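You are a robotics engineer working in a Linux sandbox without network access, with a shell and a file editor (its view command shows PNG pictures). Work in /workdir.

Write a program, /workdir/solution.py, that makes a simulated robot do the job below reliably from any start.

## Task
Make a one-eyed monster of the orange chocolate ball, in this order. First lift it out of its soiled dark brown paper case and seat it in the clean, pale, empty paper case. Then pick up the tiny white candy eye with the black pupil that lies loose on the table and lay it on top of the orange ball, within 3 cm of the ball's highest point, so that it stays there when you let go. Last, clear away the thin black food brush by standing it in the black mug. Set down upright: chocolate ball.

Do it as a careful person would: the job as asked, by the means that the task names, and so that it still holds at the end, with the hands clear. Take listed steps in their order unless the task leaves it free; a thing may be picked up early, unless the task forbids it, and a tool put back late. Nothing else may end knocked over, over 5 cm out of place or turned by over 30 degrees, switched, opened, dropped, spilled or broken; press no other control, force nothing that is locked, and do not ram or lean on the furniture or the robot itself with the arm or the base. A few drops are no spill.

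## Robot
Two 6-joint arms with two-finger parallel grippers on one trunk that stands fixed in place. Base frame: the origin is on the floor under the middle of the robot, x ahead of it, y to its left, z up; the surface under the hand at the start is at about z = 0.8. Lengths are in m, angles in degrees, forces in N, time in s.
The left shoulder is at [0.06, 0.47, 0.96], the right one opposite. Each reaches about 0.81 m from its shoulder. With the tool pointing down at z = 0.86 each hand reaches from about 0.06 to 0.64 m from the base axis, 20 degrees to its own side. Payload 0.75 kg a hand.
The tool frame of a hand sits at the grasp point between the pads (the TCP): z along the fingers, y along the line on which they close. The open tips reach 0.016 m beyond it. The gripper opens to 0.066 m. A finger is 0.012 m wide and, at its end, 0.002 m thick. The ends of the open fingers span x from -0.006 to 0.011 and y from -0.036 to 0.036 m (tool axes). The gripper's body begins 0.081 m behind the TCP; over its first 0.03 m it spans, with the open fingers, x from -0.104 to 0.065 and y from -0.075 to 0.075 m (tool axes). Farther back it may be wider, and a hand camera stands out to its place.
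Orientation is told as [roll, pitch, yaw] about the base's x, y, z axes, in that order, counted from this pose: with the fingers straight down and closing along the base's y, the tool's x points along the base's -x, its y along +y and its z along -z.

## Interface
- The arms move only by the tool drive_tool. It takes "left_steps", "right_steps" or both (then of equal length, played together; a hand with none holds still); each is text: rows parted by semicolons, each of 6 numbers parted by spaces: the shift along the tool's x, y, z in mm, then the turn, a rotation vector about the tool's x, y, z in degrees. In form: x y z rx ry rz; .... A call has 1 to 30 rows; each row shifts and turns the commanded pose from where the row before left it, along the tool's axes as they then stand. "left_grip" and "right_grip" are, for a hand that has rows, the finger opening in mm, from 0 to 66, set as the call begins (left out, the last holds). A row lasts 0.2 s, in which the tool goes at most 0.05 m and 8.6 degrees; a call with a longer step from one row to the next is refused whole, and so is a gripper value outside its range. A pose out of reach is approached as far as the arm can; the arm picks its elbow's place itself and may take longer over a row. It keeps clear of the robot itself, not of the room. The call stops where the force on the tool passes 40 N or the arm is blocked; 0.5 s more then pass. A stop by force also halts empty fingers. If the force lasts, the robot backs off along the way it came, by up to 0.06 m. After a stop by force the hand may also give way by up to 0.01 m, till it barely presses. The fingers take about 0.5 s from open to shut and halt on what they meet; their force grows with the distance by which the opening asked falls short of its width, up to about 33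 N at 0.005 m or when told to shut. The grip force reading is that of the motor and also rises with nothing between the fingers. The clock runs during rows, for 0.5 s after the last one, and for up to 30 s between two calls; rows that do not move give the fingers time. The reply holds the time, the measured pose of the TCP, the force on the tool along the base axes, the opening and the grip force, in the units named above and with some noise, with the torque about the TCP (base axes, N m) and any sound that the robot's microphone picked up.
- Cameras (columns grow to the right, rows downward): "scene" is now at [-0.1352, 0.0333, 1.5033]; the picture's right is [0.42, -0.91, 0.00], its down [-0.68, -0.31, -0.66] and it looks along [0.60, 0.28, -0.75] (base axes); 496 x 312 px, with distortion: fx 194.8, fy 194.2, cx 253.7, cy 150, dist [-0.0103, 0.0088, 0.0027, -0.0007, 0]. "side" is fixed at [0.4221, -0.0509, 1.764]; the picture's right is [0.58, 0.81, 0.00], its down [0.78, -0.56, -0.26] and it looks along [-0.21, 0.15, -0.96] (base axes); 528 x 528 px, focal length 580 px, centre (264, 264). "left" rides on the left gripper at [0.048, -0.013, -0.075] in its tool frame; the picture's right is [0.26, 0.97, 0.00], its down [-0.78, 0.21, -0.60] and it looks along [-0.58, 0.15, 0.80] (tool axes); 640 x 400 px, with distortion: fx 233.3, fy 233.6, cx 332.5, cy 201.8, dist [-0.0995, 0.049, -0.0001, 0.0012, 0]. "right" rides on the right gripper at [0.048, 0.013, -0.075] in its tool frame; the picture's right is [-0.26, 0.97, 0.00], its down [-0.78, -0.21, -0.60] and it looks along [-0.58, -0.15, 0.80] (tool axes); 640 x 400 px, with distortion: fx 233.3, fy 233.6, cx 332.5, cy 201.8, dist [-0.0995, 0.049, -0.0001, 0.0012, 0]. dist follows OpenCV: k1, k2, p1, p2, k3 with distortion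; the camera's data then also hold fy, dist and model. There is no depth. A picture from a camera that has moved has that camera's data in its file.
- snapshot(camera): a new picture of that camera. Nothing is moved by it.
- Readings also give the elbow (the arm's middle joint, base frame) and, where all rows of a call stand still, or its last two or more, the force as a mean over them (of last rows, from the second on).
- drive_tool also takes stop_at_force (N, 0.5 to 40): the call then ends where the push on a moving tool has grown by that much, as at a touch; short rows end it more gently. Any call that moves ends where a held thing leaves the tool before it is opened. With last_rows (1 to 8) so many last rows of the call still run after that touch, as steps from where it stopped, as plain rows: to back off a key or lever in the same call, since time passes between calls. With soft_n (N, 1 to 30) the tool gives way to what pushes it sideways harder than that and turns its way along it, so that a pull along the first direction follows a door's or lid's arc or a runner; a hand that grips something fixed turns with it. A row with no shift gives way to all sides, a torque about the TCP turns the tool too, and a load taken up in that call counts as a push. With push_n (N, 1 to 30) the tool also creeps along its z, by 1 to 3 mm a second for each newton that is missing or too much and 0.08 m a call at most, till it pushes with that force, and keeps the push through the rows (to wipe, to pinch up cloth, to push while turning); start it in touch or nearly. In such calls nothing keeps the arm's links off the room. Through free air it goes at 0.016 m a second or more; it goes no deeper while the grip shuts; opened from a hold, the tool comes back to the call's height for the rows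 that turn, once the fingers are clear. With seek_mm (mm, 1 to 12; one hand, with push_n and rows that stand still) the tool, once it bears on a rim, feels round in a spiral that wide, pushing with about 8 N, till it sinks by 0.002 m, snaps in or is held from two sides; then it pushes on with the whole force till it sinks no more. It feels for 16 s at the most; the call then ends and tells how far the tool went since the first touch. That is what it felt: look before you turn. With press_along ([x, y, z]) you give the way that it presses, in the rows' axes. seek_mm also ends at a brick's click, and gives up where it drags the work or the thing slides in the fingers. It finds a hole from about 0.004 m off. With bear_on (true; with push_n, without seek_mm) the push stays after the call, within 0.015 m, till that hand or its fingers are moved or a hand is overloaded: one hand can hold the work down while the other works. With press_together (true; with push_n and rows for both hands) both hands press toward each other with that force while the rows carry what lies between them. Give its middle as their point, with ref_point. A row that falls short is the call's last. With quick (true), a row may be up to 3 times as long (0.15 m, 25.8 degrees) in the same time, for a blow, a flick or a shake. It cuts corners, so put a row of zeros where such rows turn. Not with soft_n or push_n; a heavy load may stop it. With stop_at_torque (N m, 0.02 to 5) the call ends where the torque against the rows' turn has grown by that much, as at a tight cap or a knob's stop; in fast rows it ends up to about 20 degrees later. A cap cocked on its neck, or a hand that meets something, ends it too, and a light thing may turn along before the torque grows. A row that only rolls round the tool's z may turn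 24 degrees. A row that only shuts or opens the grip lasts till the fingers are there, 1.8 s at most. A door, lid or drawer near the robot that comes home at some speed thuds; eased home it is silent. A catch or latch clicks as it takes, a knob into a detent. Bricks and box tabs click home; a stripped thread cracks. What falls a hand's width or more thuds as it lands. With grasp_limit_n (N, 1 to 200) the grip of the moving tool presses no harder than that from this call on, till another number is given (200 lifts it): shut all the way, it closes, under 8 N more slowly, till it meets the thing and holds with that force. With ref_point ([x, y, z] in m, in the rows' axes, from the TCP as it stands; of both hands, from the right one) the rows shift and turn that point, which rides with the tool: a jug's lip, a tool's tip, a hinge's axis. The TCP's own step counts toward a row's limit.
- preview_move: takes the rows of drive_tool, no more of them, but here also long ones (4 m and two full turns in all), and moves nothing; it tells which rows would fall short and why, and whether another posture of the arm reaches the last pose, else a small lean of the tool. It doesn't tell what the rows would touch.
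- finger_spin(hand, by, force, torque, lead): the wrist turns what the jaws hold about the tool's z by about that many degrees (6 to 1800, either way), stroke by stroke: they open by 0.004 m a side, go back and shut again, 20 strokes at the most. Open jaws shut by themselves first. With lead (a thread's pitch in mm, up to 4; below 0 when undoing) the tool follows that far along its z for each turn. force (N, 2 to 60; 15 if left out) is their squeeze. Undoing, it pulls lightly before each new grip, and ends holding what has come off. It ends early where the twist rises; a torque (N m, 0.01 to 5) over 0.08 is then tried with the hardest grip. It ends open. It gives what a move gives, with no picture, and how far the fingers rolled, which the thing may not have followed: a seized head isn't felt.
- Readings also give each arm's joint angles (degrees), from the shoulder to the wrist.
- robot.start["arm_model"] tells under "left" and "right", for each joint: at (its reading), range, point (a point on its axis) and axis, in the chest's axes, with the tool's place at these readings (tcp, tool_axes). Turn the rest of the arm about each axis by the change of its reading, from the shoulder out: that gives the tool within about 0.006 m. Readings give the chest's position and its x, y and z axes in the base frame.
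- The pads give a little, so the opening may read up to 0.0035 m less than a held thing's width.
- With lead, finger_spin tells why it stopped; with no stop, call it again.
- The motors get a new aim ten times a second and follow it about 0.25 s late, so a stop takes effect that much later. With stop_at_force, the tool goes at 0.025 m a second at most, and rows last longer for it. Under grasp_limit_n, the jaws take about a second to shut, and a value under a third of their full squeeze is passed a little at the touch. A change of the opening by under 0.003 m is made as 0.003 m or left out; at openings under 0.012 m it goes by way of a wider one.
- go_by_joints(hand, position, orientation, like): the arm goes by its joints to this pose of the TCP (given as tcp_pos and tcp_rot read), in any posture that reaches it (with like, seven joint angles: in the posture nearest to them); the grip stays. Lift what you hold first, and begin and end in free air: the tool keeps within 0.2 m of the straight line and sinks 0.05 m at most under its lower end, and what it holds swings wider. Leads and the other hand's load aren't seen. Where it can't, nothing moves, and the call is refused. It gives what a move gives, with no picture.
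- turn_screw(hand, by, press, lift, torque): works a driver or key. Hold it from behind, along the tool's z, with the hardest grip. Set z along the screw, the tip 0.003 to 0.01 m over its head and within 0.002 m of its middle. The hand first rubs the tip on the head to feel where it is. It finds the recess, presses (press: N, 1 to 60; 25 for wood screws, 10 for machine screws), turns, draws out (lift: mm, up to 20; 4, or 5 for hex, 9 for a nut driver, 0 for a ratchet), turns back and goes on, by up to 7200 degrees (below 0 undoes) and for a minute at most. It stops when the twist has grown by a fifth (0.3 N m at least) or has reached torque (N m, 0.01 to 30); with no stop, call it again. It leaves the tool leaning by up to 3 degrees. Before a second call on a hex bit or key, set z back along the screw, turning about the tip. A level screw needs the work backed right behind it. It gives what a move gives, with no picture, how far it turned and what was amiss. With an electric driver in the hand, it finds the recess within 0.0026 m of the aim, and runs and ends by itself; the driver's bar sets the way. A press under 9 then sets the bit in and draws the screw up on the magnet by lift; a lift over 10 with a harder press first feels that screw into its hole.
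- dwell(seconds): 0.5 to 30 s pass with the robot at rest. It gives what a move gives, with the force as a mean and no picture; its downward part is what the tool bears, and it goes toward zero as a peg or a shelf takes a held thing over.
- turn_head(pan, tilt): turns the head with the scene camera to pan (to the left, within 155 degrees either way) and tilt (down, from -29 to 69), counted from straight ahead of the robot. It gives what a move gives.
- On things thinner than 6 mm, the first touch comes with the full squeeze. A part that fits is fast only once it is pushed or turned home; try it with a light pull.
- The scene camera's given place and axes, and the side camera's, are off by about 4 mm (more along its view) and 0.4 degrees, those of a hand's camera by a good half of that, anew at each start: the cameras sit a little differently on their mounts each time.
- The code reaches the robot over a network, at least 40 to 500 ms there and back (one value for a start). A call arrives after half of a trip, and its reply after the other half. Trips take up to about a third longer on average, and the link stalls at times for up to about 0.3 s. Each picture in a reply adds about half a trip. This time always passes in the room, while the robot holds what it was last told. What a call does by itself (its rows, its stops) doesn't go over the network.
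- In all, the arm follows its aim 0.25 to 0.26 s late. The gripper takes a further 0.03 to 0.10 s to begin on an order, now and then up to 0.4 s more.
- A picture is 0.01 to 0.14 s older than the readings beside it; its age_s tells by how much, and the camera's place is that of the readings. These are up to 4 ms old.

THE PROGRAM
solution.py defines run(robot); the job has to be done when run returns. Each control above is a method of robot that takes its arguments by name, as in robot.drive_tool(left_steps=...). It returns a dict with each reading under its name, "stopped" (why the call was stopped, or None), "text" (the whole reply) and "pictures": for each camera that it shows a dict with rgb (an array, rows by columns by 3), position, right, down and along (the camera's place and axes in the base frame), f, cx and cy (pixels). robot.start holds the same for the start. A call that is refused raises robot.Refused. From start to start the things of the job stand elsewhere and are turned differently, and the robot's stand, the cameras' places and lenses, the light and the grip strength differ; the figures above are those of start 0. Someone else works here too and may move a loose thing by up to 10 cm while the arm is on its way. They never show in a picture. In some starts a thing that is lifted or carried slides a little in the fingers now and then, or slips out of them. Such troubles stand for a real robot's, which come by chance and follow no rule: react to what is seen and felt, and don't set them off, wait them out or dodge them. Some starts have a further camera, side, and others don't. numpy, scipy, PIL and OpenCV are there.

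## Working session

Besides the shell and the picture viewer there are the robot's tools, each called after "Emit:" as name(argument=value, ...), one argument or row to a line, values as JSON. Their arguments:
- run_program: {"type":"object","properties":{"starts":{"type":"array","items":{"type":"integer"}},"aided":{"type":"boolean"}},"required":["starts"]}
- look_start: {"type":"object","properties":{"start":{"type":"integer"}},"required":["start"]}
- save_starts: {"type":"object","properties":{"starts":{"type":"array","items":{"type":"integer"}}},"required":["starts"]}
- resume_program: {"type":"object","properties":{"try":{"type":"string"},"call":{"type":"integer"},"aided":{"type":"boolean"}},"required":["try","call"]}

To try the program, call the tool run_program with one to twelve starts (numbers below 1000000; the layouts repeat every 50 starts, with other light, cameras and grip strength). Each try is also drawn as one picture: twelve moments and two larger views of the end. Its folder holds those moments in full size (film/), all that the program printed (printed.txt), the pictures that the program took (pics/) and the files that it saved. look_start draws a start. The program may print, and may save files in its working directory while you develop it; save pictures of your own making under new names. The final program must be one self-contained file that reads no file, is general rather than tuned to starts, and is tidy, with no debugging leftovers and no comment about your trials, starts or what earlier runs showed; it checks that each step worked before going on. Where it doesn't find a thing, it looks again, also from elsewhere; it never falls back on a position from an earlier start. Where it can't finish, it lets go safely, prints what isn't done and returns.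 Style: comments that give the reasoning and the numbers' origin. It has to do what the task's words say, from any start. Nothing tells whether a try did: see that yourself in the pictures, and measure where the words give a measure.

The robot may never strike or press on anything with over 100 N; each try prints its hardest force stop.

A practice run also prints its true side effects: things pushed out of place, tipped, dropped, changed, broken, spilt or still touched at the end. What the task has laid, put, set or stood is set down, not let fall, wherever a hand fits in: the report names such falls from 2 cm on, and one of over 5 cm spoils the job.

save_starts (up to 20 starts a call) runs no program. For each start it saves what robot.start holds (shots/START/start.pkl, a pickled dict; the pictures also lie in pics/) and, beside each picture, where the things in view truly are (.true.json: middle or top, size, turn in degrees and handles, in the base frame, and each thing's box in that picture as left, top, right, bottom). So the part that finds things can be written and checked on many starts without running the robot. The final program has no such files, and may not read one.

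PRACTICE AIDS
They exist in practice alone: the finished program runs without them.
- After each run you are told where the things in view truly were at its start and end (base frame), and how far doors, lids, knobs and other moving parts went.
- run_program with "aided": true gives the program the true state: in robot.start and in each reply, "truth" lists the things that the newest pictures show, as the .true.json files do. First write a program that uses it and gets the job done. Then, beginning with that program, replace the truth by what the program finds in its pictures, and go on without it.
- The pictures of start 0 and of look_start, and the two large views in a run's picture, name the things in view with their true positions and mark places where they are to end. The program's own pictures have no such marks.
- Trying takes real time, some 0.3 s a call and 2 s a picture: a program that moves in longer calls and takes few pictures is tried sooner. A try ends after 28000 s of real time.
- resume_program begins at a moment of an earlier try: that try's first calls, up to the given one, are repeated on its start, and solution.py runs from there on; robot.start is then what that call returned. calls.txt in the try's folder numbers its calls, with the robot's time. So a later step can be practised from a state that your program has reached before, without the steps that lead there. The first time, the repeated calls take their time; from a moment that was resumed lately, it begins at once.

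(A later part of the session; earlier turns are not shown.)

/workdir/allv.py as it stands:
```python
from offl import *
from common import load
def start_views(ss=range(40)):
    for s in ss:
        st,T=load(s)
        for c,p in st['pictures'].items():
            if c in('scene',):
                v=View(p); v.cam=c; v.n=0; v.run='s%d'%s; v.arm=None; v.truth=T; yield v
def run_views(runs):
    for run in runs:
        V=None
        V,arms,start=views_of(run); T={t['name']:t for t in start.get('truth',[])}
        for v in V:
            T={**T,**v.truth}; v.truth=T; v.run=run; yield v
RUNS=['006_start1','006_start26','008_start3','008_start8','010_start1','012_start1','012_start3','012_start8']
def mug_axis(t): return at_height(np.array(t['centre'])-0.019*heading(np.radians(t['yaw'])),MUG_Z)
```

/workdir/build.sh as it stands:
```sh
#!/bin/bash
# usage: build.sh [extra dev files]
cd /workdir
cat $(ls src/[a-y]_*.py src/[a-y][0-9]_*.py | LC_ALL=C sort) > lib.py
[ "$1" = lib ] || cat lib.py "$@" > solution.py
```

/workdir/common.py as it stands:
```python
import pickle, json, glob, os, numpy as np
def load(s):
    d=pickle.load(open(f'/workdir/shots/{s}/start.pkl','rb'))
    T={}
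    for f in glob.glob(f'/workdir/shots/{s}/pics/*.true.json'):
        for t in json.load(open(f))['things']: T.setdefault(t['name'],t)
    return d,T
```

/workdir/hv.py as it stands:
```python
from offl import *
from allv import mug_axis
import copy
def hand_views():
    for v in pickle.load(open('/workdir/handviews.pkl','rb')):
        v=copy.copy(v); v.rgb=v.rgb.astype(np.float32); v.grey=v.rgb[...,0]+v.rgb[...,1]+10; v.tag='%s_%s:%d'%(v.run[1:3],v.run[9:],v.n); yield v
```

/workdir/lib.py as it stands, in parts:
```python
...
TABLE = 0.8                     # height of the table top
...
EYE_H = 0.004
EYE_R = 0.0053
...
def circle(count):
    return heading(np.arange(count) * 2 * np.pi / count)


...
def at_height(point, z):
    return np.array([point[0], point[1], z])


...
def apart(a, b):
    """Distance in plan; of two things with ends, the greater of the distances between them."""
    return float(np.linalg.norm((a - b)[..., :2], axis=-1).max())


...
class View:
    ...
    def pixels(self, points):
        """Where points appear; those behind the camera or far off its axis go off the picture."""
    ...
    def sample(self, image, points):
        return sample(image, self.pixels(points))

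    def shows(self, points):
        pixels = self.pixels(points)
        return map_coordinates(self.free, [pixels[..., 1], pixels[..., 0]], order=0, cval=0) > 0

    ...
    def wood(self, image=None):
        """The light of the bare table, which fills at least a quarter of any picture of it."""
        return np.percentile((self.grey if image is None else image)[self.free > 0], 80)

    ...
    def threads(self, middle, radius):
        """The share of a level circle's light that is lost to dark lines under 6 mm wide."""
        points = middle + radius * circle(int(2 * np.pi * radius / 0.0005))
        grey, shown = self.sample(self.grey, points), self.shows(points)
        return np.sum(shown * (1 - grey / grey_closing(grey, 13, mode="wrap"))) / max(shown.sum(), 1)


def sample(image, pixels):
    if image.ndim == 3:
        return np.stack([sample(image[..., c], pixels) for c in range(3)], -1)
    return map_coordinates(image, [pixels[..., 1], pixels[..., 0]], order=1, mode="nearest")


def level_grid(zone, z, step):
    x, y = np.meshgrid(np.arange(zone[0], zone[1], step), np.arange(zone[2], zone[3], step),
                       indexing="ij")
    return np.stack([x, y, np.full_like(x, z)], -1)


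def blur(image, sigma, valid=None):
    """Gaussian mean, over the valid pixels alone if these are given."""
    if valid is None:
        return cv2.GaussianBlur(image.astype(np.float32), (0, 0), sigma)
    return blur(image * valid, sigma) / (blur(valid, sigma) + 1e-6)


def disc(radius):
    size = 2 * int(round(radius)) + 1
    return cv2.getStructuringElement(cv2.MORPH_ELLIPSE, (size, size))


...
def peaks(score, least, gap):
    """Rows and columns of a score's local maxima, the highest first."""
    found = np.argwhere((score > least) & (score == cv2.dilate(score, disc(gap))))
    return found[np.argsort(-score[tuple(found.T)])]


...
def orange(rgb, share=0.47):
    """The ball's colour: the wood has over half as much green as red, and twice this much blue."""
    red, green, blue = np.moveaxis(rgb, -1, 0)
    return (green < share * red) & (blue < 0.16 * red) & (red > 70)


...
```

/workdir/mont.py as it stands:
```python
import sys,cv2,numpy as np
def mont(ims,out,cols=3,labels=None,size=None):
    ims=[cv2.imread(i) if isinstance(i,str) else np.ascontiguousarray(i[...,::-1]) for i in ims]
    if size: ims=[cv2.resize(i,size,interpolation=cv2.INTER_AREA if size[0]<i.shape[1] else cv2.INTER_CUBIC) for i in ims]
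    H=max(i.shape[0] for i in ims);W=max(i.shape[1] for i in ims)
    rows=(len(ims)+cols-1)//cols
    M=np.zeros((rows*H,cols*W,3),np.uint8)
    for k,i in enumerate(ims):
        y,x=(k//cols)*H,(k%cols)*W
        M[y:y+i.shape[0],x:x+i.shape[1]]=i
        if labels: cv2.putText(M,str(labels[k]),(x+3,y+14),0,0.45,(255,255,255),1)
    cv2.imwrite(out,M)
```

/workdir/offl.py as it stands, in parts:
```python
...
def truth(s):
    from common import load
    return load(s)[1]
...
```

Emit:
run_program(
  starts=[3,13,15,19],
  aided=true,
)

```text
start 3: the program ran to its end; ended at 241 s after 145 calls; force stops 0; side effects: none; picture: runs/018_start3/film.png
truly, at the start (base frame, m): chocolate bomb middle [0.43, -0.09, 0.833], turned -90.0 degrees; paper case middle [0.397, 0.07, 0.814], turned 30.0 degrees; candy eye middle [0.249, -0.105, 0.802], turned -56.0 degrees; food brush middle [0.318, 0.017, 0.803], turned -85.0 degrees; mug middle [0.38, 0.238, 0.847], turned -156.0 degrees; soiled paper case middle [0.43, -0.09, 0.814], turned -90.0 degrees; skeleton hand ornament middle [0.648, 0.218, 0.821], turned -90.0 degrees; chocolate bomb with eyes middle [0.661, 0.053, 0.833], turned -90.0 degrees
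truly, at the end (base frame, m): chocolate bomb middle [0.399, 0.072, 0.833], turned -78.0 degrees; paper case middle [0.397, 0.07, 0.814], turned 30.0 degrees; candy eye middle [0.403, 0.07, 0.867], turned -33.0 degrees; food brush middle [0.401, 0.265, 0.874], turned -106.0 degrees; mug middle [0.38, 0.237, 0.847], turned -156.0 degrees; round piping nozzle middle [0.522, -0.394, 0.814], turned -4.0 degrees; round-tip piping bag middle [0.519, -0.488, 0.82]; remote off button middle [0.566, 0.57, 0.815], slid to -0.0 (shut 0.0, open 0.002); soiled paper case middle [0.43, -0.09, 0.814], turned -90.0 degrees; candle remote middle [0.58, 0.57, 0.807], turned -90.0 degrees; grass piping nozzle middle [0.601, -0.394, 0.814], turned -177.0 degrees; remote on button middle [0.601, 0.57, 0.815], slid to -0.0 (shut 0.0, open 0.002); grass-tip piping bag middle [0.602, -0.488, 0.821]; left table drawer middle [0.471, 0.37, 0.683], slid to 0.0 (shut 0.0, open 0.36); right table drawer middle [0.471, -0.27, 0.683], slid to 0.0 (shut 0.0, open 0.36); sponge middle [0.545, 0.72, 0.816]
truly, parts that move: right table drawer slides from 0 (shut) to 360 (open) mm: 0 at the start, 0 to 0 on the way, 0 at the end; left table drawer slides from 0 (shut) to 360 (open) mm: 0 at the start, 0 to 0 on the way, 0 at the end; remote off button slides from 0 (shut) to 2 (open) mm: -0 at the start, -0 to -0 on the way, -0 at the end; remote on button slides from 0 (shut) to 2 (open) mm: -0 at the start, -0 to -0 on the way, -0 at the end; string lights switch slides from -12 (shut) to 0 (open) mm: -0 at the start, -0 to -0 on the way, -0 at the end

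start 13: the program ran to its end; ended at 221 s after 127 calls; force stops 0; side effects: none; picture: runs/018_start13/film.png
truly, at the start (base frame, m): chocolate bomb middle [0.48, -0.09, 0.833], turned -90.0 degrees; paper case middle [0.476, 0.03, 0.814], turned -179.0 degrees; candy eye middle [0.303, -0.085, 0.802], turned 169.0 degrees; food brush middle [0.334, 0.063, 0.803], turned -120.0 degrees; mug middle [0.467, 0.153, 0.847], turned 66.0 degrees; soiled paper case middle [0.48, -0.09, 0.814], turned -90.0 degrees; round-tip piping bag middle [0.569, -0.488, 0.82]; teaspoon middle [0.63, -0.67, 0.807], turned 0.0 degrees
truly, at the end (base frame, m): chocolate bomb middle [0.477, 0.032, 0.833], turned -82.0 degrees; paper case middle [0.476, 0.03, 0.814], turned -179.0 degrees; candy eye middle [0.473, 0.033, 0.867], turned -170.0 degrees; food brush middle [0.468, 0.128, 0.869], turned -53.0 degrees; mug middle [0.467, 0.153, 0.847], turned 66.0 degrees; round piping nozzle middle [0.572, -0.394, 0.814], turned -4.0 degrees; round-tip piping bag middle [0.569, -0.488, 0.82]; soiled paper case middle [0.48, -0.09, 0.814], turned -90.0 degrees; remote off button middle [0.616, 0.57, 0.815], slid to -0.0 (shut 0.0, open 0.002); grass piping nozzle middle [0.651, -0.394, 0.814], turned -177.0 degrees; candle remote middle [0.63, 0.57, 0.807], turned -90.0 degrees; right table drawer middle [0.521, -0.27, 0.683], slid to 0.0 (shut 0.0, open 0.36)
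truly, parts that move: right table drawer slides from 0 (shut) to 360 (open) mm: 0 at the start, 0 to 0 on the way, 0 at the end; left table drawer slides from 0 (shut) to 360 (open) mm: 0 at the start, 0 to 0 on the way, 0 at the end; remote off button slides from 0 (shut) to 2 (open) mm: -0 at the start, -0 to -0 on the way, -0 at the end; remote on button slides from 0 (shut) to 2 (open) mm: -0 at the start, -0 to -0 on the way, -0 at the end; string lights switch slides from -12 (shut) to 0 (open) mm: -0 at the start, -0 to -0 on the way, -0 at the end

start 15: the program ran to its end; ended at 249 s after 152 calls; force stops 0; side effects: none; picture: runs/018_start15/film.png
truly, at the start (base frame, m): chocolate bomb middle [0.43, -0.04, 0.833], turned -90.0 degrees; paper case middle [0.436, 0.088, 0.814], turned 172.0 degrees; candy eye middle [0.344, 0.017, 0.802], turned -32.0 degrees; food brush middle [0.353, 0.149, 0.803], turned 100.0 degrees; mug middle [0.418, 0.361, 0.847], turned -73.0 degrees; soiled paper case middle [0.43, -0.04, 0.814], turned -90.0 degrees
truly, at the end (base frame, m): chocolate bomb middle [0.435, 0.087, 0.833], turned -82.0 degrees; paper case middle [0.436, 0.088, 0.814], turned 172.0 degrees; candy eye middle [0.437, 0.087, 0.867], turned -10.0 degrees; food brush middle [0.416, 0.4, 0.876], turned -103.0 degrees; mug middle [0.418, 0.361, 0.847], turned -73.0 degrees; round piping nozzle middle [0.522, -0.344, 0.814], turned -4.0 degrees; round-tip piping bag middle [0.519, -0.438, 0.82]; grass piping nozzle middle [0.601, -0.344, 0.814], turned -177.0 degrees; grass-tip piping bag middle [0.602, -0.438, 0.821]; remote off button middle [0.566, 0.62, 0.815], slid to -0.0 (shut 0.0, open 0.002); soiled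 paper case middle [0.43, -0.04, 0.814], turned -90.0 degrees; candle remote middle [0.58, 0.62, 0.807], turned -90.0 degrees; left table drawer middle [0.471, 0.42, 0.683], slid to 0.0 (shut 0.0, open 0.36); right table drawer middle [0.471, -0.22, 0.683], slid to 0.0 (shut 0.0, open 0.36)
truly, parts that move: right table drawer slides from 0 (shut) to 360 (open) mm: 0 at the start, 0 to 0 on the way, 0 at the end; left table drawer slides from 0 (shut) to 360 (open) mm: 0 at the start, 0 to 0 on the way, 0 at the end; remote on button slides from 0 (shut) to 2 (open) mm: -0 at the start, -0 to -0 on the way, -0 at the end; string lights switch slides from -12 (shut) to 0 (open) mm: -0 at the start, -0 to -0 on the way, -0 at the end; remote off button slides from 0 (shut) to 2 (open) mm: -0 at the start, -0 to -0 on the way, -0 at the end
 79 Trouble: the eye isn't where it was

start 19: the program ran to its end; ended at 414 s after 176 calls; force stops 0; side effects: none; picture: runs/018_start19/film.png
truly, at the start (base frame, m): chocolate bomb middle [0.43, -0.09, 0.833], turned -90.0 degrees; paper case middle [0.42, 0.07, 0.814], turned 166.0 degrees; candy eye middle [0.312, -0.129, 0.802], turned -104.0 degrees; food brush middle [0.351, 0.138, 0.803], turned 92.0 degrees; mug middle [0.368, 0.29, 0.847], turned -167.0 degrees; soiled paper case middle [0.43, -0.09, 0.814], turned -90.0 degrees; left eye of the bomb middle [0.655, 0.06, 0.866], turned -79.0 degrees; right eye of the bomb middle [0.663, 0.043, 0.866], turned -116.0 degrees; skeleton hand ornament middle [0.648, 0.218, 0.821], turned -90.0 degrees; chocolate bomb with eyes middle [0.661, 0.053, 0.833], turned -90.0 degrees; paper case of the bomb with eyes middle [0.662, 0.05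, 0.815], turned -70.0 degrees
truly, at the end (base frame, m): chocolate bomb middle [0.422, 0.072, 0.833], turned -79.0 degrees; paper case middle [0.42, 0.07, 0.814], turned 167.0 degrees; candy eye middle [0.392, 0.01, 0.802], turned -135.0 degrees; food brush middle [0.351, 0.138, 0.803], turned 92.0 degrees; mug middle [0.368, 0.29, 0.847], turned -167.0 degrees; round piping nozzle middle [0.522, -0.394, 0.814], turned -4.0 degrees; round-tip piping bag middle [0.519, -0.488, 0.82]; soiled paper case middle [0.43, -0.09, 0.814], turned -90.0 degrees; remote off button middle [0.566, 0.57, 0.815], slid to -0.0 (shut 0.0, open 0.002); grass piping nozzle middle [0.601, -0.394, 0.814], turned -177.0 degrees; candle remote middle [0.58, 0.57, 0.807], turned -90.0 degrees; grass-tip piping bag middle [0.602, -0.488, 0.821]; right table drawer middle [0.471, -0.27, 0.683], slid to 0.0 (shut 0.0, open 0.36); left table drawer middle [0.471, 0.37, 0.683], slid to 0.0 (shut 0.0, open 0.36); sponge middle [0.545, 0.72, 0.816]
truly, parts that move: right table drawer slides from 0 (shut) to 360 (open) mm: 0 at the start, 0 to 0 on the way, 0 at the end; left table drawer slides from 0 (shut) to 360 (open) mm: 0 at the start, 0 to 0 on the way, 0 at the end; remote off button slides from 0 (shut) to 2 (open) mm: -0 at the start, -0 to -0 on the way, -0 at the end; remote on button slides from 0 (shut) to 2 (open) mm: -0 at the start, -0 to -0 on the way, -0 at the end; string lights switch slides from -12 (shut) to 0 (open) mm: -0 at the start, -0 to -0 on the way, -0 at the end
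 84 Trouble: the left arm was stopped: stopped in row 16 (left hand): the held thing left the tool; the commanded pose is now the measured one
 96 Trouble: the eye isn't where it was
172 The eye is nowhere to be seen.
172 Not done: place_eye
```

```bash
cd /workdir; python t43.py 018_start3 018_start13 018_start15 018_start19; for s in 3 13 15 19; do grep "low route\|over ball\|eye on ball" runs/018_start$s/out.txt | cut -c1-120; done;  grep -v "touch\|search" runs/018_start19/out.txt | sed -n '/^ 8[0-9]/,$p' | cut -c1-150 | head -20; grep "search eye" runs/018_start19/out.txt | grep -v '\[\]' | cut -c1-200 | head; python lg.py 018_start19 80 99 | cut -c1-170
```

```text
018_start3 grip 102 [ 240. -112.  821.]
    end 107 8.9 s [399.  67. 886.]  24 
    eye 108 [403.  70. 867.] tilt 8 to cases [6, 162]
018_start13 grip 85 [309. -77. 816.]
    end 89 7.1 s [478.  39. 883.]  24 
    eye 90 [473.  33. 867.] tilt 7 to cases [4, 123]
018_start15 grip 107 [300.  74. 818.]
    end 112 7.8 s [438.  91. 886.]  24 
    eye 113 [437.  87. 867.] tilt 4 to cases [1, 127]
018_start19 grip 82 [ 322. -118.  818.]
    end 84 5.9 s [421.  83. 884.] stopped in row 16 (left hand): None 
    eye 85 [392.  10. 802.] tilt 180 to cases [66, 106]
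103 # low route 15
105 # over ball [-0.66  1.69 -2.88]
106 # over ball [ 0.88 -0.27 -0.98]
110 # eye on ball [(np.float64(0.48191526532173157), array([ 4.81, -1.11,  4.  ]))]
 86 # low route 14
 88 # over ball [-0.81  0.17 -0.48]
 92 # eye on ball [(np.float64(0.5355944633483887), array([-3.26,  0.01,  4.  ]))]
108 # low route 10
110 # over ball [-2.75  3.66 -2.5 ]
111 # over ball [ 0.02  1.67 -0.74]
115 # eye on ball [(np.float64(0.502239465713501), array([2.46, 1.61, 4.  ]))]
 83 # low route 15
 92 # eye on ball []
 94 # eye on ball []
 96 # eye on ball []
 81 # eye miss [ 0.86 -0.13 -0.4 ] 801.0334201121373 0.4928409457206726
 83 # grip eye 0.0092 17.4
 83 # low route 15
 84 Trouble: the left arm was stopped: stopped in row 16 (left hand): the held thing left the tool; the commanded pose is now the measured one
 92 # sight ball [array([0.07, 0.12, 0.38]), array([0.07, 0.12, 0.37]), array([0.07, 0.12, 0.38])]
 92 # eye on ball []
 94 # sight ball [array([ 0.96, -0.17, -1.6 ]), array([ 0.96, -0.17, -1.6 ]), array([ 0.96, -0.17, -1.6 ])]
 94 # eye on ball []
 96 # sight ball [array([-1.16, -0.38,  1.88]), array([-1.16, -0.38,  1.88]), array([-1.16, -0.38,  1.88])]
 96 # eye on ball []
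 96 Trouble: the eye isn't where it was
172 The eye is nowhere to be seen.
172 Not done: place_eye
80 171.3 l 2 [ 319.1 -118.9  817.9] F [  3.9 -10.9  12. ] o 23.8 0.1    
82 174.8 l 4 [ 322.3 -117.5  818.2] F [-1.1  1.4  7.5] o 9.2 16.8 0   candy eye[ 317 -127  802 -105    3] 
83 176.1 l 2 [ 322.3 -117.5  818.2] F [-0.7  2.2  8.5] o 9.2 17.4    
84 180.7 l 18 [421.   83.  884.5] F [ 0.2  1.3 -1.7] o 0.0 0.1  stopped in row 16 (left hand): the held thing left the tool;  candy eye[ 392   10  802 -135  180] 
85 182.2 l 3 [421.   83.  884.6] F [ 0.5  1.9 -1.2] o 0.0 0.1    
86 184.2 l 4 [421.3  83.2 884.7] F [-1.1  2.2 -1.2] o 24.1 0.0 24   
87 187.4 l 11 [421.5  82.1 940.5] F [  1.2  -1.  -10.3] o 24.1 0.1    
88 188.5 r 1 [ 305.5 -349.2 1063.5] F [-4.9 -1.   0.9] o 66.1 0.0    
89 192.8 l 17 [ 290.2  452.1 1071.4] F [10.3 -2.1  2.2] o 24.1 0.2    
90 194.0 l 1 [ 291.8  451.7 1067.3] F [-3.4  0.4  2.5] o 24.1 0.0    
91 199.0 l 20 [432.2  84.2 958.4] F [-12.9  13.6  -2.6] o 24.1 0.0    
93 202.5 l 9 [427.   90.1 959.6] F [-7.   8.7 -1.4] o 24.1 0.1    
95 207.1 l 15 [433.7  75.4 960.5] F [-18.5  17.1  -5.3] o 24.1 0.1    
97 209.1 r 1 [ 306.6 -348.8 1062.9] F [-2.3 -0.8  1. ] o 66.1 0.1    
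98 214.3 l 21 [ 291.9  450.4 1064.6] F [12.4 -1.6  3.8] o 24.1 0.0    
99 215.4 l 1 [ 291.7  450.4 1064.7] F [-2.3 -0.2 -2.3] o 24.1 0.0    
```

```bash
cd /workdir; ./build.sh lib; cat offl.py | head -40; cat > t45.py <<'E'
from allv import *
import pickle
ims=[];lab=[];keep=[]
for run,n0 in (('017_start19',149),('017_start15',87),('018_start19',85),('016_start19',133),('015_start3',143),('016_start15',106)):
  k=0; vs=[]
  for v in run_views([run]):
    if v.cam=='scene' or v.n<n0: continue
    e=np.array(v.truth['candy eye']['centre']); d=np.linalg.norm(e-v.place)
    v.eye=e; v.tilt=v.truth['candy eye']['tilt']; v.rgb=v.rgb.astype(np.uint8); v.grey=None; v.arm=None; keep.append(v)
    if v.shows(e[None])[0] and d<0.3: vs.append((d,v))
  for d,v in sorted(vs,key=lambda a:a[0])[:6]:
        c=v.pixels(v.eye); r=v.f*0.02/d
        im=cv2.getRectSubPix(v.rgb,(int(2*r),int(2*r)),tuple(map(float,c))).astype(np.float32)
        im=np.clip((im-im.mean((0,1)))*3+128,0,255).astype(np.uint8)
        ims.append(cv2.resize(im,(200,200),interpolation=cv2.INTER_CUBIC)); lab.append('%s:%d %.2f'%(run[1:3]+run[-2:],v.n,d))
pickle.dump(keep,open('fallen.pkl','wb'))
mont(ims,'pics/a.png',6,labels=lab,size=(200,200))
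E
timeout 550 python t45.py
```

```text
import pickle,os,numpy as np,cv2,glob,importlib
os.system('/workdir/build.sh lib')
import lib
from lib import *
from mont import mont
np.set_printoptions(precision=2,suppress=True,linewidth=200)
def views_of(run,ncal=None):
    start,log=pickle.load(open(f'/workdir/runs/{run}/log.pkl','rb'))
    ncal=ncal or (6 if run[:3]=="006" else 7)
    class R:
        def snapshot(s,camera): return s.cur
    R=R();R.start=start
    arms={h:Arm(R,h) for h in ['left','right']}
    V=[]
    for n,(name,kw,r) in enumerate(log):
        if not isinstance(r,dict): continue
        if name=='snapshot':
            R.cur=r; c=kw['camera']
            if c in arms: v=arms[c].look()
            else: v=View(r['pictures'][c]); v.arm=None; v.qs={h:a.q.copy() for h,a in arms.items()}
            v.cam=c; v.n=n+1; v.truth={t['name']:t for t in r.get('truth',[])}; V.append(v)
        elif 't' in r:
            for a in arms.values(): a.take(r)
    f=f'/workdir/runs/{run}/cal.pkl'
    if os.path.exists(f):
        for h,c in pickle.load(open(f,'rb')).items(): a=arms[h]; a.offsets,a.tip,a.lens_place,a.lens_axes=c
    else:
        cal=[]
        for h,a in arms.items():
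            own=[v for v in V if v.cam==h][:ncal]; calibrate_mount(a,own); cal+=own
        calibrate_joints(list(arms.values()),cal)
        pickle.dump({h:(a.offsets,a.tip,a.lens_place,a.lens_axes) for h,a in arms.items()},open(f,'wb'))
    for v in V:
        if v.arm: v.arm.mount(v,v.q); v.arm.mask_fingers(v)
        else:
            for h,a in arms.items(): a.q=v.qs[h]; a.mask_links(v)
    return V,arms,start
def truth(s):
    from common import load
    return load(s)[1]
```

View /workdir/pics/a.png

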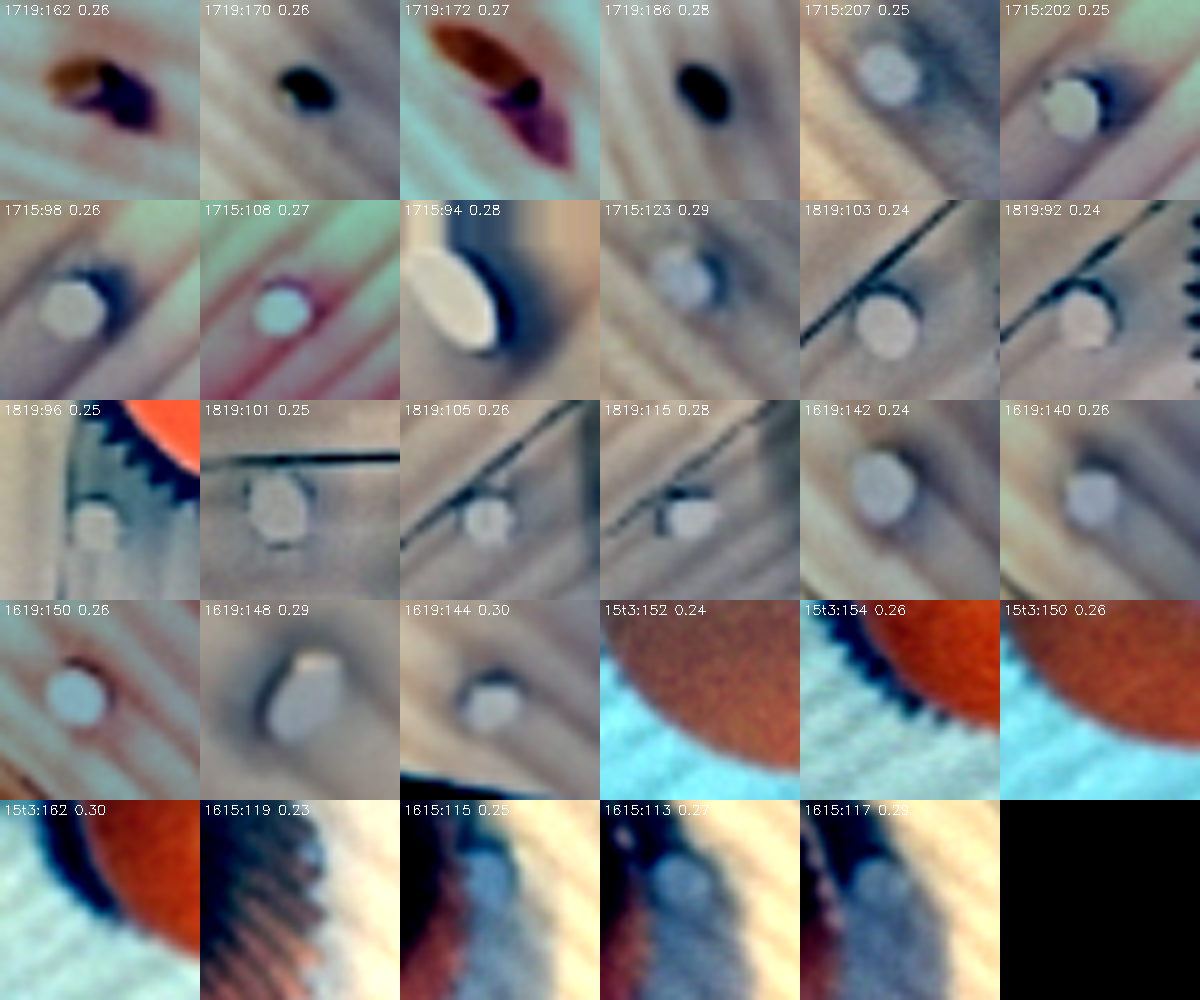

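```bash
cd /workdir; cat > t46.py <<'E'
from offl import *
import sys,copy
def fallen():
    for v in pickle.load(open('fallen.pkl','rb')):
        v.rgb=v.rgb.astype(np.float32); v.grey=v.rgb[...,0]+v.rgb[...,1]+10; v.tag='%s_%s:%d'%(v.run[1:3],v.run[9:],v.n); yield v
def maps(view,zone,z=TABLE+EYE_H):
    step=0.0007
    grid=level_grid(zone,z,step)
    plan,valid=view.plan(np.log(view.grey),grid)
    plan=blur(plan,0.7)
    def at(r): return np.array([np.roll(plan,-np.round(r*w[:2]/step).astype(int),(0,1)) for w in circle(16)])
    inner,outer,core=at(EYE_R-0.0014),at(EYE_R+0.0013),at(0.002)
    ok=(cv2.erode(valid.astype(np.uint8),disc(10),borderValue=0)>0)&(np.linalg.norm(grid-view.place,axis=-1)<0.3)
    ok&=plan>np.log(0.3*view.wood())
    rise=np.sort(inner-outer,0)
    rough=np.concatenate([inner,core]).std(0)
    c=np.clip(rise,-0.1,0.06)
    S={'p25':rise[4],'p12':rise[2],'clip':c.mean(0),'clip-r':c.mean(0)-rough,'p25-r':rise[4]-rough,'c-s-r':c.mean(0)-0.5*c.std(0)-rough}
    return grid,{k:s*ok for k,s in S.items()},ok
if __name__=='__main__':
  tr={};fa={};tags=[]
  for v in fallen():
    if v.tilt<150: continue
    grid,S,ok=maps(v,(0.24,0.58,-0.25,0.3))
    d=np.linalg.norm((grid-v.eye)[...,:2],axis=-1)
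    vis=ok[d<0.001].all()
    if vis: tags.append('%s/%.2f'%(v.tag,np.linalg.norm(v.eye-v.place)))
    for k,s in S.items():
        if vis: tr.setdefault(k,[]).append(s[d<0.005].max())
        fa.setdefault(k,[]).append(s[d>0.009].max())
  print(tags)
  for k in tr: print(k,(1000*np.array(tr[k])).astype(int),'false',(1000*np.percentile(fa[k],[50,90,97,100])).astype(int))
E
timeout 550 python t46.py
```

```text
['17_15:98/0.26', '17_15:108/0.27', '17_15:123/0.29', '17_15:185/0.30', '17_15:202/0.25', '17_15:207/0.25', '17_15:214/0.30', '18_19:92/0.24', '18_19:96/0.25', '18_19:101/0.25', '18_19:103/0.24', '18_19:105/0.26', '18_19:115/0.28', '18_19:130/0.30', '16_19:140/0.26', '16_19:142/0.24', '16_19:144/0.30', '16_19:148/0.29', '16_19:150/0.26', '16_15:113/0.27', '16_15:115/0.25', '16_15:117/0.29', '16_15:119/0.23']
p25 [ 70  53  46  42  57  71  20  70  49  96  94  63  74  28  47  45  46  99  36  32  17  10 -23] false [214 779 817 872]
p12 [ 51  43  21  27  47  57  11  51  38  76  88  54  64  24  38  21  39  62  29  21  -7   0 -35] false [127 535 654 730]
clip [57 54 47 49 55 58 33 57 53 59 60 56 58 43 53 47 51 56 45 44 34 24  4] false [58 59 59 59]
clip-r [ 48  41  24  26  42  42  23  12   3  36  41  29  27  35  32  36  30  38  36  15  -7  -8 -46] false [20 29 32 35]
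p25-r [ 55  40  17  14  44  55   5  20   3  66  67  35  43  19  25  28  22  72  23   5 -18 -32 -92] false [ 75 445 495 552]
c-s-r [ 45  38  10  18  37  41  11   5  -3  33  39  25  23  26  24  27  22  33  28   7 -22 -29 -77] false [10 22 25 34]
```

```bash
cd /workdir; cat > t47.py <<'E'
from t46 import *
ims=[];lab=[];rows=[]
def col(v,p):
    a=v.sample(v.rgb,p+np.vstack([0.0015*circle(6),0.003*circle(12)])).mean(0)+1; b=np.median(v.sample(v.rgb,at_height(p,TABLE)+np.vstack([0.009*circle(24),0.013*circle(24)])),0)+1
    return np.log(a/b)
F=[]
for v in fallen():
    if v.tilt<150: continue
    grid,S,ok=maps(v,(0.24,0.58,-0.25,0.3)); s=S['c-s-r']
    d=np.linalg.norm((grid-v.eye)[...,:2],axis=-1)
    if ok[d<0.001].all():
        p=grid[np.unravel_index((s-9*(d>0.005)).argmax(),s.shape)]; c=col(v,p); print('T',v.tag,int(1000*(s-9*(d>0.005)).max()),(100*c).astype(int),(1000*(p-v.eye))[:2].round(0),end=' | ')
    s=s*(d>0.009); p=grid[np.unravel_index(s.argmax(),s.shape)]; F.append((s.max(),v,p))
F.sort(key=lambda f:-f[0]); print()
for sc,v,p in F[:16]:
    c=v.pixels(p); r=v.f*0.02/np.linalg.norm(p-v.place)
    im=cv2.getRectSubPix(v.rgb,(int(2*r),int(2*r)),tuple(map(float,c)))
    ims.append(cv2.resize(np.clip(im*1.2,0,255).astype(np.uint8),(150,150),interpolation=cv2.INTER_CUBIC)); lab.append('%d %s'%(1000*sc,(100*col(v,p)).astype(int)))
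mont(ims,'pics/a.png',8,labels=lab,size=(150,150))
E
timeout 550 python t47.py
```

```text
T 17_15:98 45 [ 4 11 16] [-2. -4.] | T 17_15:108 38 [ 0 11 19] [-1. -3.] | T 17_15:123 10 [ 2  8 20] [-2. -4.] | T 17_15:185 18 [ 3  8 16] [-2. -2.] | T 17_15:202 37 [ 3 10 15] [-2. -4.] | T 17_15:207 41 [ 5 12 23] [-2. -4.] | T 17_15:214 11 [ 0  4 13] [-1. -3.] | T 18_19:92 5 [ 7 13 24] [ 1. -4.] | T 18_19:96 -3 [ 9 14 20] [ 1. -4.] | T 18_19:101 33 [ 4 10 17] [ 1. -3.] | T 18_19:103 39 [ 6 11 20] [ 1. -4.] | T 18_19:105 25 [ 7 12 22] [ 1. -4.] | T 18_19:115 23 [ 7 14 26] [ 1. -3.] | T 18_19:130 26 [ 0  8 19] [ 1. -4.] | T 16_19:140 24 [ 2  6 16] [ 0. -2.] | T 16_19:142 27 [ 1  6 15] [ 0. -3.] | T 16_19:144 22 [ 2  7 15] [ 1. -1.] | T 16_19:148 33 [ 3  8 17] [-0. -0.] | T 16_19:150 28 [ 0  8 17] [ 2. -3.] | T 16_15:113 7 [ 1  6 15] [-1. -4.] | T 16_15:115 -22 [-1  0  8] [ 0. -5.] | T 16_15:117 -29 [-1  4  8] [-0. -3.] | T 16_15:119 -77 [-4 -4 -6] [ 1. -5.] | 
```

View /workdir/pics/a.png

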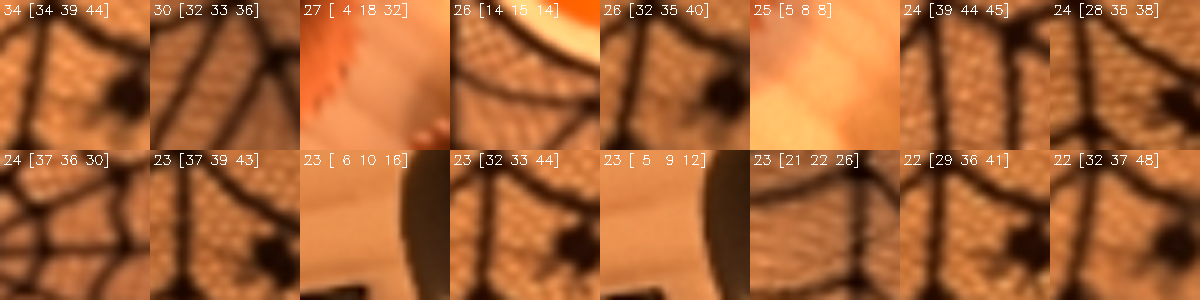

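```bash
cd /workdir; cat > t48.py <<'E'
from t46 import *
def maps2(view,zone,z=TABLE+EYE_H):
    step=0.0008
    grid=level_grid(zone,z,step)
    rgb,valid=view.plan(view.rgb,grid); rgb=cv2.GaussianBlur(rgb,(0,0),0.7)+5
    def at(im,r): return np.array([np.roll(im,-np.round(r*w[:2]/step).astype(int),(0,1)) for w in circle(16)])
    light=np.log(rgb[...,0]+rgb[...,1]); pale=blur(np.log((rgb[...,1]+2*rgb[...,2])/rgb[...,0]),1.0)
    ok=(cv2.erode(valid.astype(np.uint8),disc(10),borderValue=0)>0)&(np.linalg.norm(grid-view.place,axis=-1)<0.3)
    ok&=light>np.log(0.3*view.wood())
    inner,outer=at(light,EYE_R-0.0014),at(light,EYE_R+0.0013)
    c=np.clip(inner-outer,-0.1,0.06); A=c.mean(0)-0.5*c.std(0); rough=inner.std(0)
    pi,po=at(pale,0.003),at(pale,0.008)
    c=np.clip(pi-po,-0.1,0.08); B=c.mean(0)-0.5*c.std(0); B2=c.mean(0)-c.std(0)
    rel=np.clip(light-np.median(at(light,0.01),0)-0.1,0,1)
    S={'B':B,'B2':B2,'minAB':np.minimum(A,B),'A+B':A+B,'A+B-r':A+B-rough,'A+B-r-rel':A+B-rough-0.3*rel,'A+2B2-r-rel':A+2*B2-rough-0.3*rel,'A+B2-.5r-rel':A+B2-0.5*rough-0.3*rel,'B2-.5r':B2-0.5*rough-0.3*rel}
    return grid,{k:s*ok for k,s in S.items()},ok,pale
if __name__=='__main__':
  tr={};fa={};ims=[];lab=[]
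  for v in fallen():
    grid,S,ok,pale=maps2(v,(0.24,0.58,-0.25,0.3))
    d=np.linalg.norm((grid-v.eye)[...,:2],axis=-1)
    vis=ok[d<0.001].all()
    r,c=np.unravel_index(d.argmin(),d.shape)
    if v.shows(v.eye[None])[0] and np.linalg.norm(v.eye-v.place)<0.28 and len(ims)<20 and 'start3' not in v.run:
        p=pale[r-30:r+30,c-30:c+30]; ims.append(np.repeat(np.clip((p-np.median(p))*700+128,0,255).astype(np.uint8)[...,None],3,2)); lab.append(v.tag)
    if v.tilt<150: continue
    for k,s in S.items():
        if vis: tr.setdefault(k,[]).append(s[d<0.006].max())
        fa.setdefault(k,[]).append(s[d>0.01].max())
  for k in tr: print(k,(1000*np.array(tr[k])).astype(int),'false',(1000*np.percentile(fa[k],[50,90,97,100])).astype(int))
  mont(ims,'pics/a.png',10,labels=lab,size=(130,130))
E
timeout 550 python t48.py
```

```text
B [70 80 77 69 69 80 60 58 34 69 73 76 78 80 73 75 75 76 80 72 76 61 41] false [53 79 79 79]
B2 [66 80 76 65 65 80 51 49 21 64 70 75 76 80 70 72 73 73 80 68 74 52 28] false [43 79 79 79]
minAB [54 45 36 38 46 55 19 41 34 48 60 48 51 33 42 37 40 47 33 36 29 11  1] false [44 59 59 59]
A+B [124 125 112 105 113 134  79  98  69 117 133 125 129 113 116 112 112 122 110 102  97  68  36] false [ 97 137 140 140]
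A+B-r [ 111  111   81   81   98  115   70   51   14   90  113   99  100  102   86   91   92   97   94   57   42    8 -104] false [ 44  80 104 110]
A+B-r-rel [ 111  111   81   81   98  115   70   51   14   90  113   99   95  102   86   91   92   97   94   57   42    8 -104] false [41 66 86 97]
A+2B2-r-rel [172 191 147 138 153 194 112  91  23 149 180 169 170 182 153 153 157 168 165 110  97  41 -97] false [ 52 146 166 177]
A+B2-.5r-rel [113 116  91  86 100 123  65  66  28  99 119 108 107 106  97  95  98 107  99  68  62  21 -50] false [ 34  77  93 103]
B2-.5r [ 59  74  57  52  53  70  46  26  -2  50  60  61  56  76  61  59  58  61  65  49  56  24 -46] false [20 54 70 75]
```

View /workdir/pics/a.png

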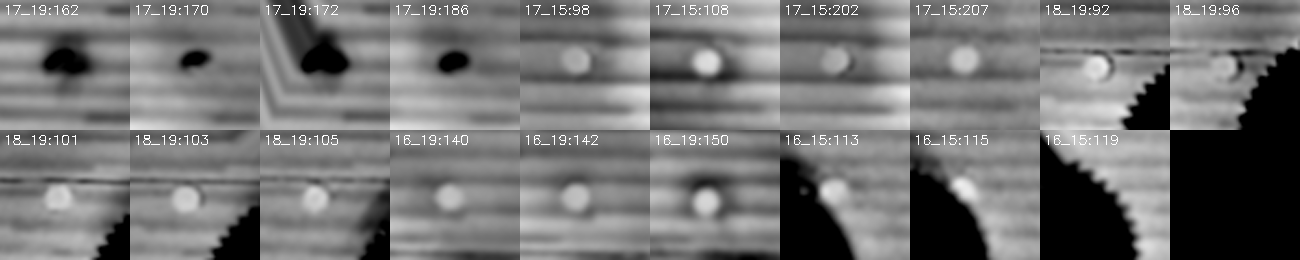

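```bash
cd /workdir; cat > t49.py <<'E'
from t48 import *
import itertools
from hv import hand_views
def cands(v,zone=(0.24,0.58,-0.25,0.36)):
    grid,S,ok,pale=maps2(v,zone); s=S['B2-.5r'].astype(np.float32)
    pv=np.log((v.rgb[...,1]+2*v.rgb[...,2]+15)/(v.rgb[...,0]+5)); wood=np.median(pv[(v.free>0)&(v.grey>0.6*v.wood())])
    for r,c in peaks(s,0.02,10)[:8]:
        p=grid[r,c]; o=v.sample(pv,p+0.009*circle(24))-wood; i=v.sample(pv,p+0.002*circle(8)).mean()-wood
        l=np.log(v.sample(v.grey,p+0.002*circle(8)).mean()/np.percentile(v.sample(v.grey,p+0.012*circle(24)),70))
        yield s[r,c],S['A+B2-.5r-rel'][r,c],i,np.percentile(o,70),l,v.threads(p,0.009),p
T=[];F=[]
for v in itertools.chain(fallen(),list(hand_views())[::2]):
    e=np.array(v.truth['candy eye']['centre']) if 'candy eye' in v.truth else np.zeros(3)
    for c in cands(v):
        p=c[-1]
        if apart(p,e)<0.007:
            if v.truth['candy eye']['tilt']>150: T.append(c[:-1])
            continue
        px=v.pixels(p); r=v.f*0.02/np.linalg.norm(p-v.place)
        F.append((c[:-1],cv2.resize(cv2.getRectSubPix(v.rgb,(int(2*r),int(2*r)),tuple(map(float,px))).astype(np.uint8),(60,60)),v.tag))
pickle.dump((T,F),open('disc.pkl','wb'))
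T=np.array(T); print((100*T.T).astype(int)); A=np.array([f[0] for f in F]); print(len(F),(100*np.percentile(A,[1,10,50,90,99],axis=0)).astype(int).T)
E
timeout 570 python t49.py
```

```text
[[  5   7   5   5   5   5   7   4   2   5   6   6   5   7   6   5   5   6   6   4   5   2]
 [ 11  11   9   8   8  10  12   6   4   9  11  10  10  10   8   9   9  10   9   3   3   0]
 [  3  12  11  10  11   2   9   0   4   1  14  17  15  27   9  11   1   9  21  12  14   8]
 [ -4  -3   3   1   4  -5   0  -8  -1  -5   7   9   5  13   0   3  -7   0   7   1   3   1]
 [  3   4   2   0   0   2  -1   1   7   5   5   6   8   2   0  -1   1   0   2 -17 -11 -12]
 [  0   0   0   0   0   0   0   0   2   2   2   2   0   0   0   0   0   0   0   1   0   1]]
1248 [[   2    2    2    4    7]
 [   2    2    3    6    8]
 [-113  -56   10   19   29]
 [-122  -93    5   14   23]
 [  -6    0    0    4   11]
 [   0    0    0    1    5]]
```

```bash
cd /workdir; cat > t50.py <<'E'
import pickle,numpy as np
from mont import mont
T,F=pickle.load(open('disc.pkl','rb')); T=np.array(T); A=np.array([f[0] for f in F])
ok=lambda A:(A[:,2]>-0.08)
for name,f in (('B',lambda A:A[:,0]),('AB',lambda A:A[:,1]),('sum',lambda A:A[:,0]+A[:,1])):
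    print(name,np.sort(1000*f(T)).astype(int),np.sort(1000*f(A)*ok(A))[::-1][:25].astype(int))
o=np.argsort(-(A[:,0]+A[:,1])*ok(A))[:20]
mont([F[k][1] for k in o],'pics/a.png',10,labels=[' '.join('%d'%(100*x) for x in F[k][0][:5]) for k in o],size=(130,130))
E
python t50.py
```

```text
B [24 26 46 49 50 52 53 56 56 57 57 58 59 59 60 61 61 61 65 70 74 76] [73 67 65 64 62 58 54 54 50 50 50 48 46 46 46 45 45 44 44 44 44 43 43 43
 43]
AB [  8  33  37  49  65  85  85  89  94  98  98  99  99 100 105 107 107 108
 113 116 119 123] [87 84 84 83 79 77 77 76 74 70 70 69 69 67 67 65 64 64 64 62 62 62 62 61
 61]
sum [ 33  76  83  93 112 138 142 149 150 153 153 155 157 164 165 168 169 172
 180 182 191 194] [156 146 146 142 137 132 131 129 129 124 119 115 111 109 109 108 108 108
 107 107 106 106 104 102 102]
```

View /workdir/pics/a.png

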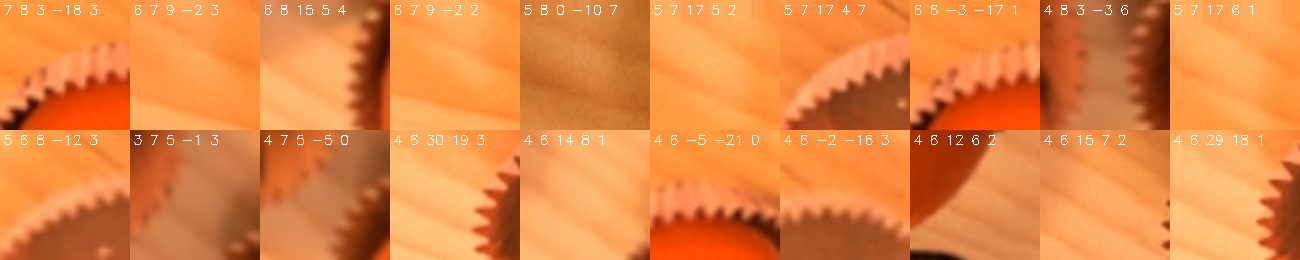

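```bash
cd /workdir; cat > t51.py <<'E'
from t46 import *
import itertools
from hv import hand_views
def maps3(view,zone,z=TABLE+EYE_H):
    step=0.0008
    grid=level_grid(zone,z,step)
    rgb,valid=view.plan(view.rgb,grid); rgb=cv2.GaussianBlur(rgb,(0,0),0.8)+5
    def at(im,r): return np.array([np.roll(im,-np.round(r*w[:2]/step).astype(int),(0,1)) for w in circle(12)])
    ok=(cv2.erode(valid.astype(np.uint8),disc(10),borderValue=0)>0)&(np.linalg.norm(grid-view.place,axis=-1)<0.3)
    ok&=(rgb[...,0]+rgb[...,1]>0.3*view.wood())&~orange(rgb)
    S={}
    for k in (0.6,0.85):
        C=np.log(rgb[...,1]+2*rgb[...,2])-k*np.log(rgb[...,0])
        inner,outer=at(C,0.0036),at(C,0.007); rough=np.concatenate([inner,C[None]]).std(0)
        rise=inner-outer; c=np.clip(rise,-0.1,0.12); b=c.mean(0)-c.std(0)
        slope=np.clip(outer-at(C,0.0104),0,0.1).mean(0); dome=np.clip(C-inner.mean(0),0,1)
        S['b%g'%k]=b-rough; S['b-s%g'%k]=b-rough-slope; S['b-2r-s%g'%k]=b-2*rough-slope; S['min%g'%k]=np.minimum(np.sort(rise,0)[1],0.1)-rough-0.5*slope
    return grid,{k:s*ok for k,s in S.items()},ok
tr={};fa={}
for v in itertools.chain(fallen(),list(hand_views())[::3]):
    e=np.array(v.truth['candy eye']['centre']) if 'candy eye' in v.truth else np.zeros(3)
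    grid,S,ok=maps3(v,(0.24,0.58,-0.25,0.36)); d=np.linalg.norm((grid-e)[...,:2],axis=-1)
    vis=d.min()<0.001 and ok[d<0.001].all() and v.truth['candy eye']['tilt']>150
    for k,s in S.items():
        if vis: tr.setdefault(k,[]).append(s[d<0.006].max())
        fa.setdefault(k,[]).append(s[d>0.01].max())
for k in tr: print(k,np.sort(1000*np.array(tr[k])).astype(int),'false',np.sort(1000*np.array(fa[k]))[::-1][[0,1,2,4,8,16,32]].astype(int),len(fa[k]))
E
timeout 570 python t51.py
```

```text
b0.6 [-97 -16  21  24  39  42  56  61  68  69  74  76  78  78  79  81  84  86  86  95  98 105 112] false [100  95  94  86  73  64  56] 365
b-s0.6 [-108  -50    0   16   27   36   37   42   58   66   69   69   69   72   75   75   77   79   80   86   92   92  100] false [36 36 35 34 31 23 18] 365
b-2r-s0.6 [-154  -95  -13    4    5   16   16   23   52   54   58   58   58   59   59   60   65   66   68   79   81   83   95] false [16  8  7  4  0  0  0] 365
min0.6 [-123  -46  -11   10   18   25   37   39   50   62   63   65   66   68   74   75   76   76   77   81   82   88   88] false [55 52 52 47 44 40 35] 365
b0.85 [-72   6  14  32  36  38  48  60  62  65  66  68  68  74  74  75  79  81  81  86  98 105 106] false [100  96  94  76  63  56  46] 365
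b-s0.85 [-79 -32  -7  12  26  36  36  37  50  54  58  63  63  67  68  70  71  73  77  81  92  92  94] false [46 40 29 28 26 22 18] 365
b-2r-s0.85 [-132  -81  -18   -9   12   16   18   19   42   46   47   52   54   54   56   56   59   61   66   67   81   83   90] false [7 7 1 0 0 0 0] 365
min0.85 [-94 -19 -10  11  19  23  26  35  44  53  53  61  64  65  65  66  69  72  77  77  82  88  89] false [57 54 51 49 44 39 33] 365
```

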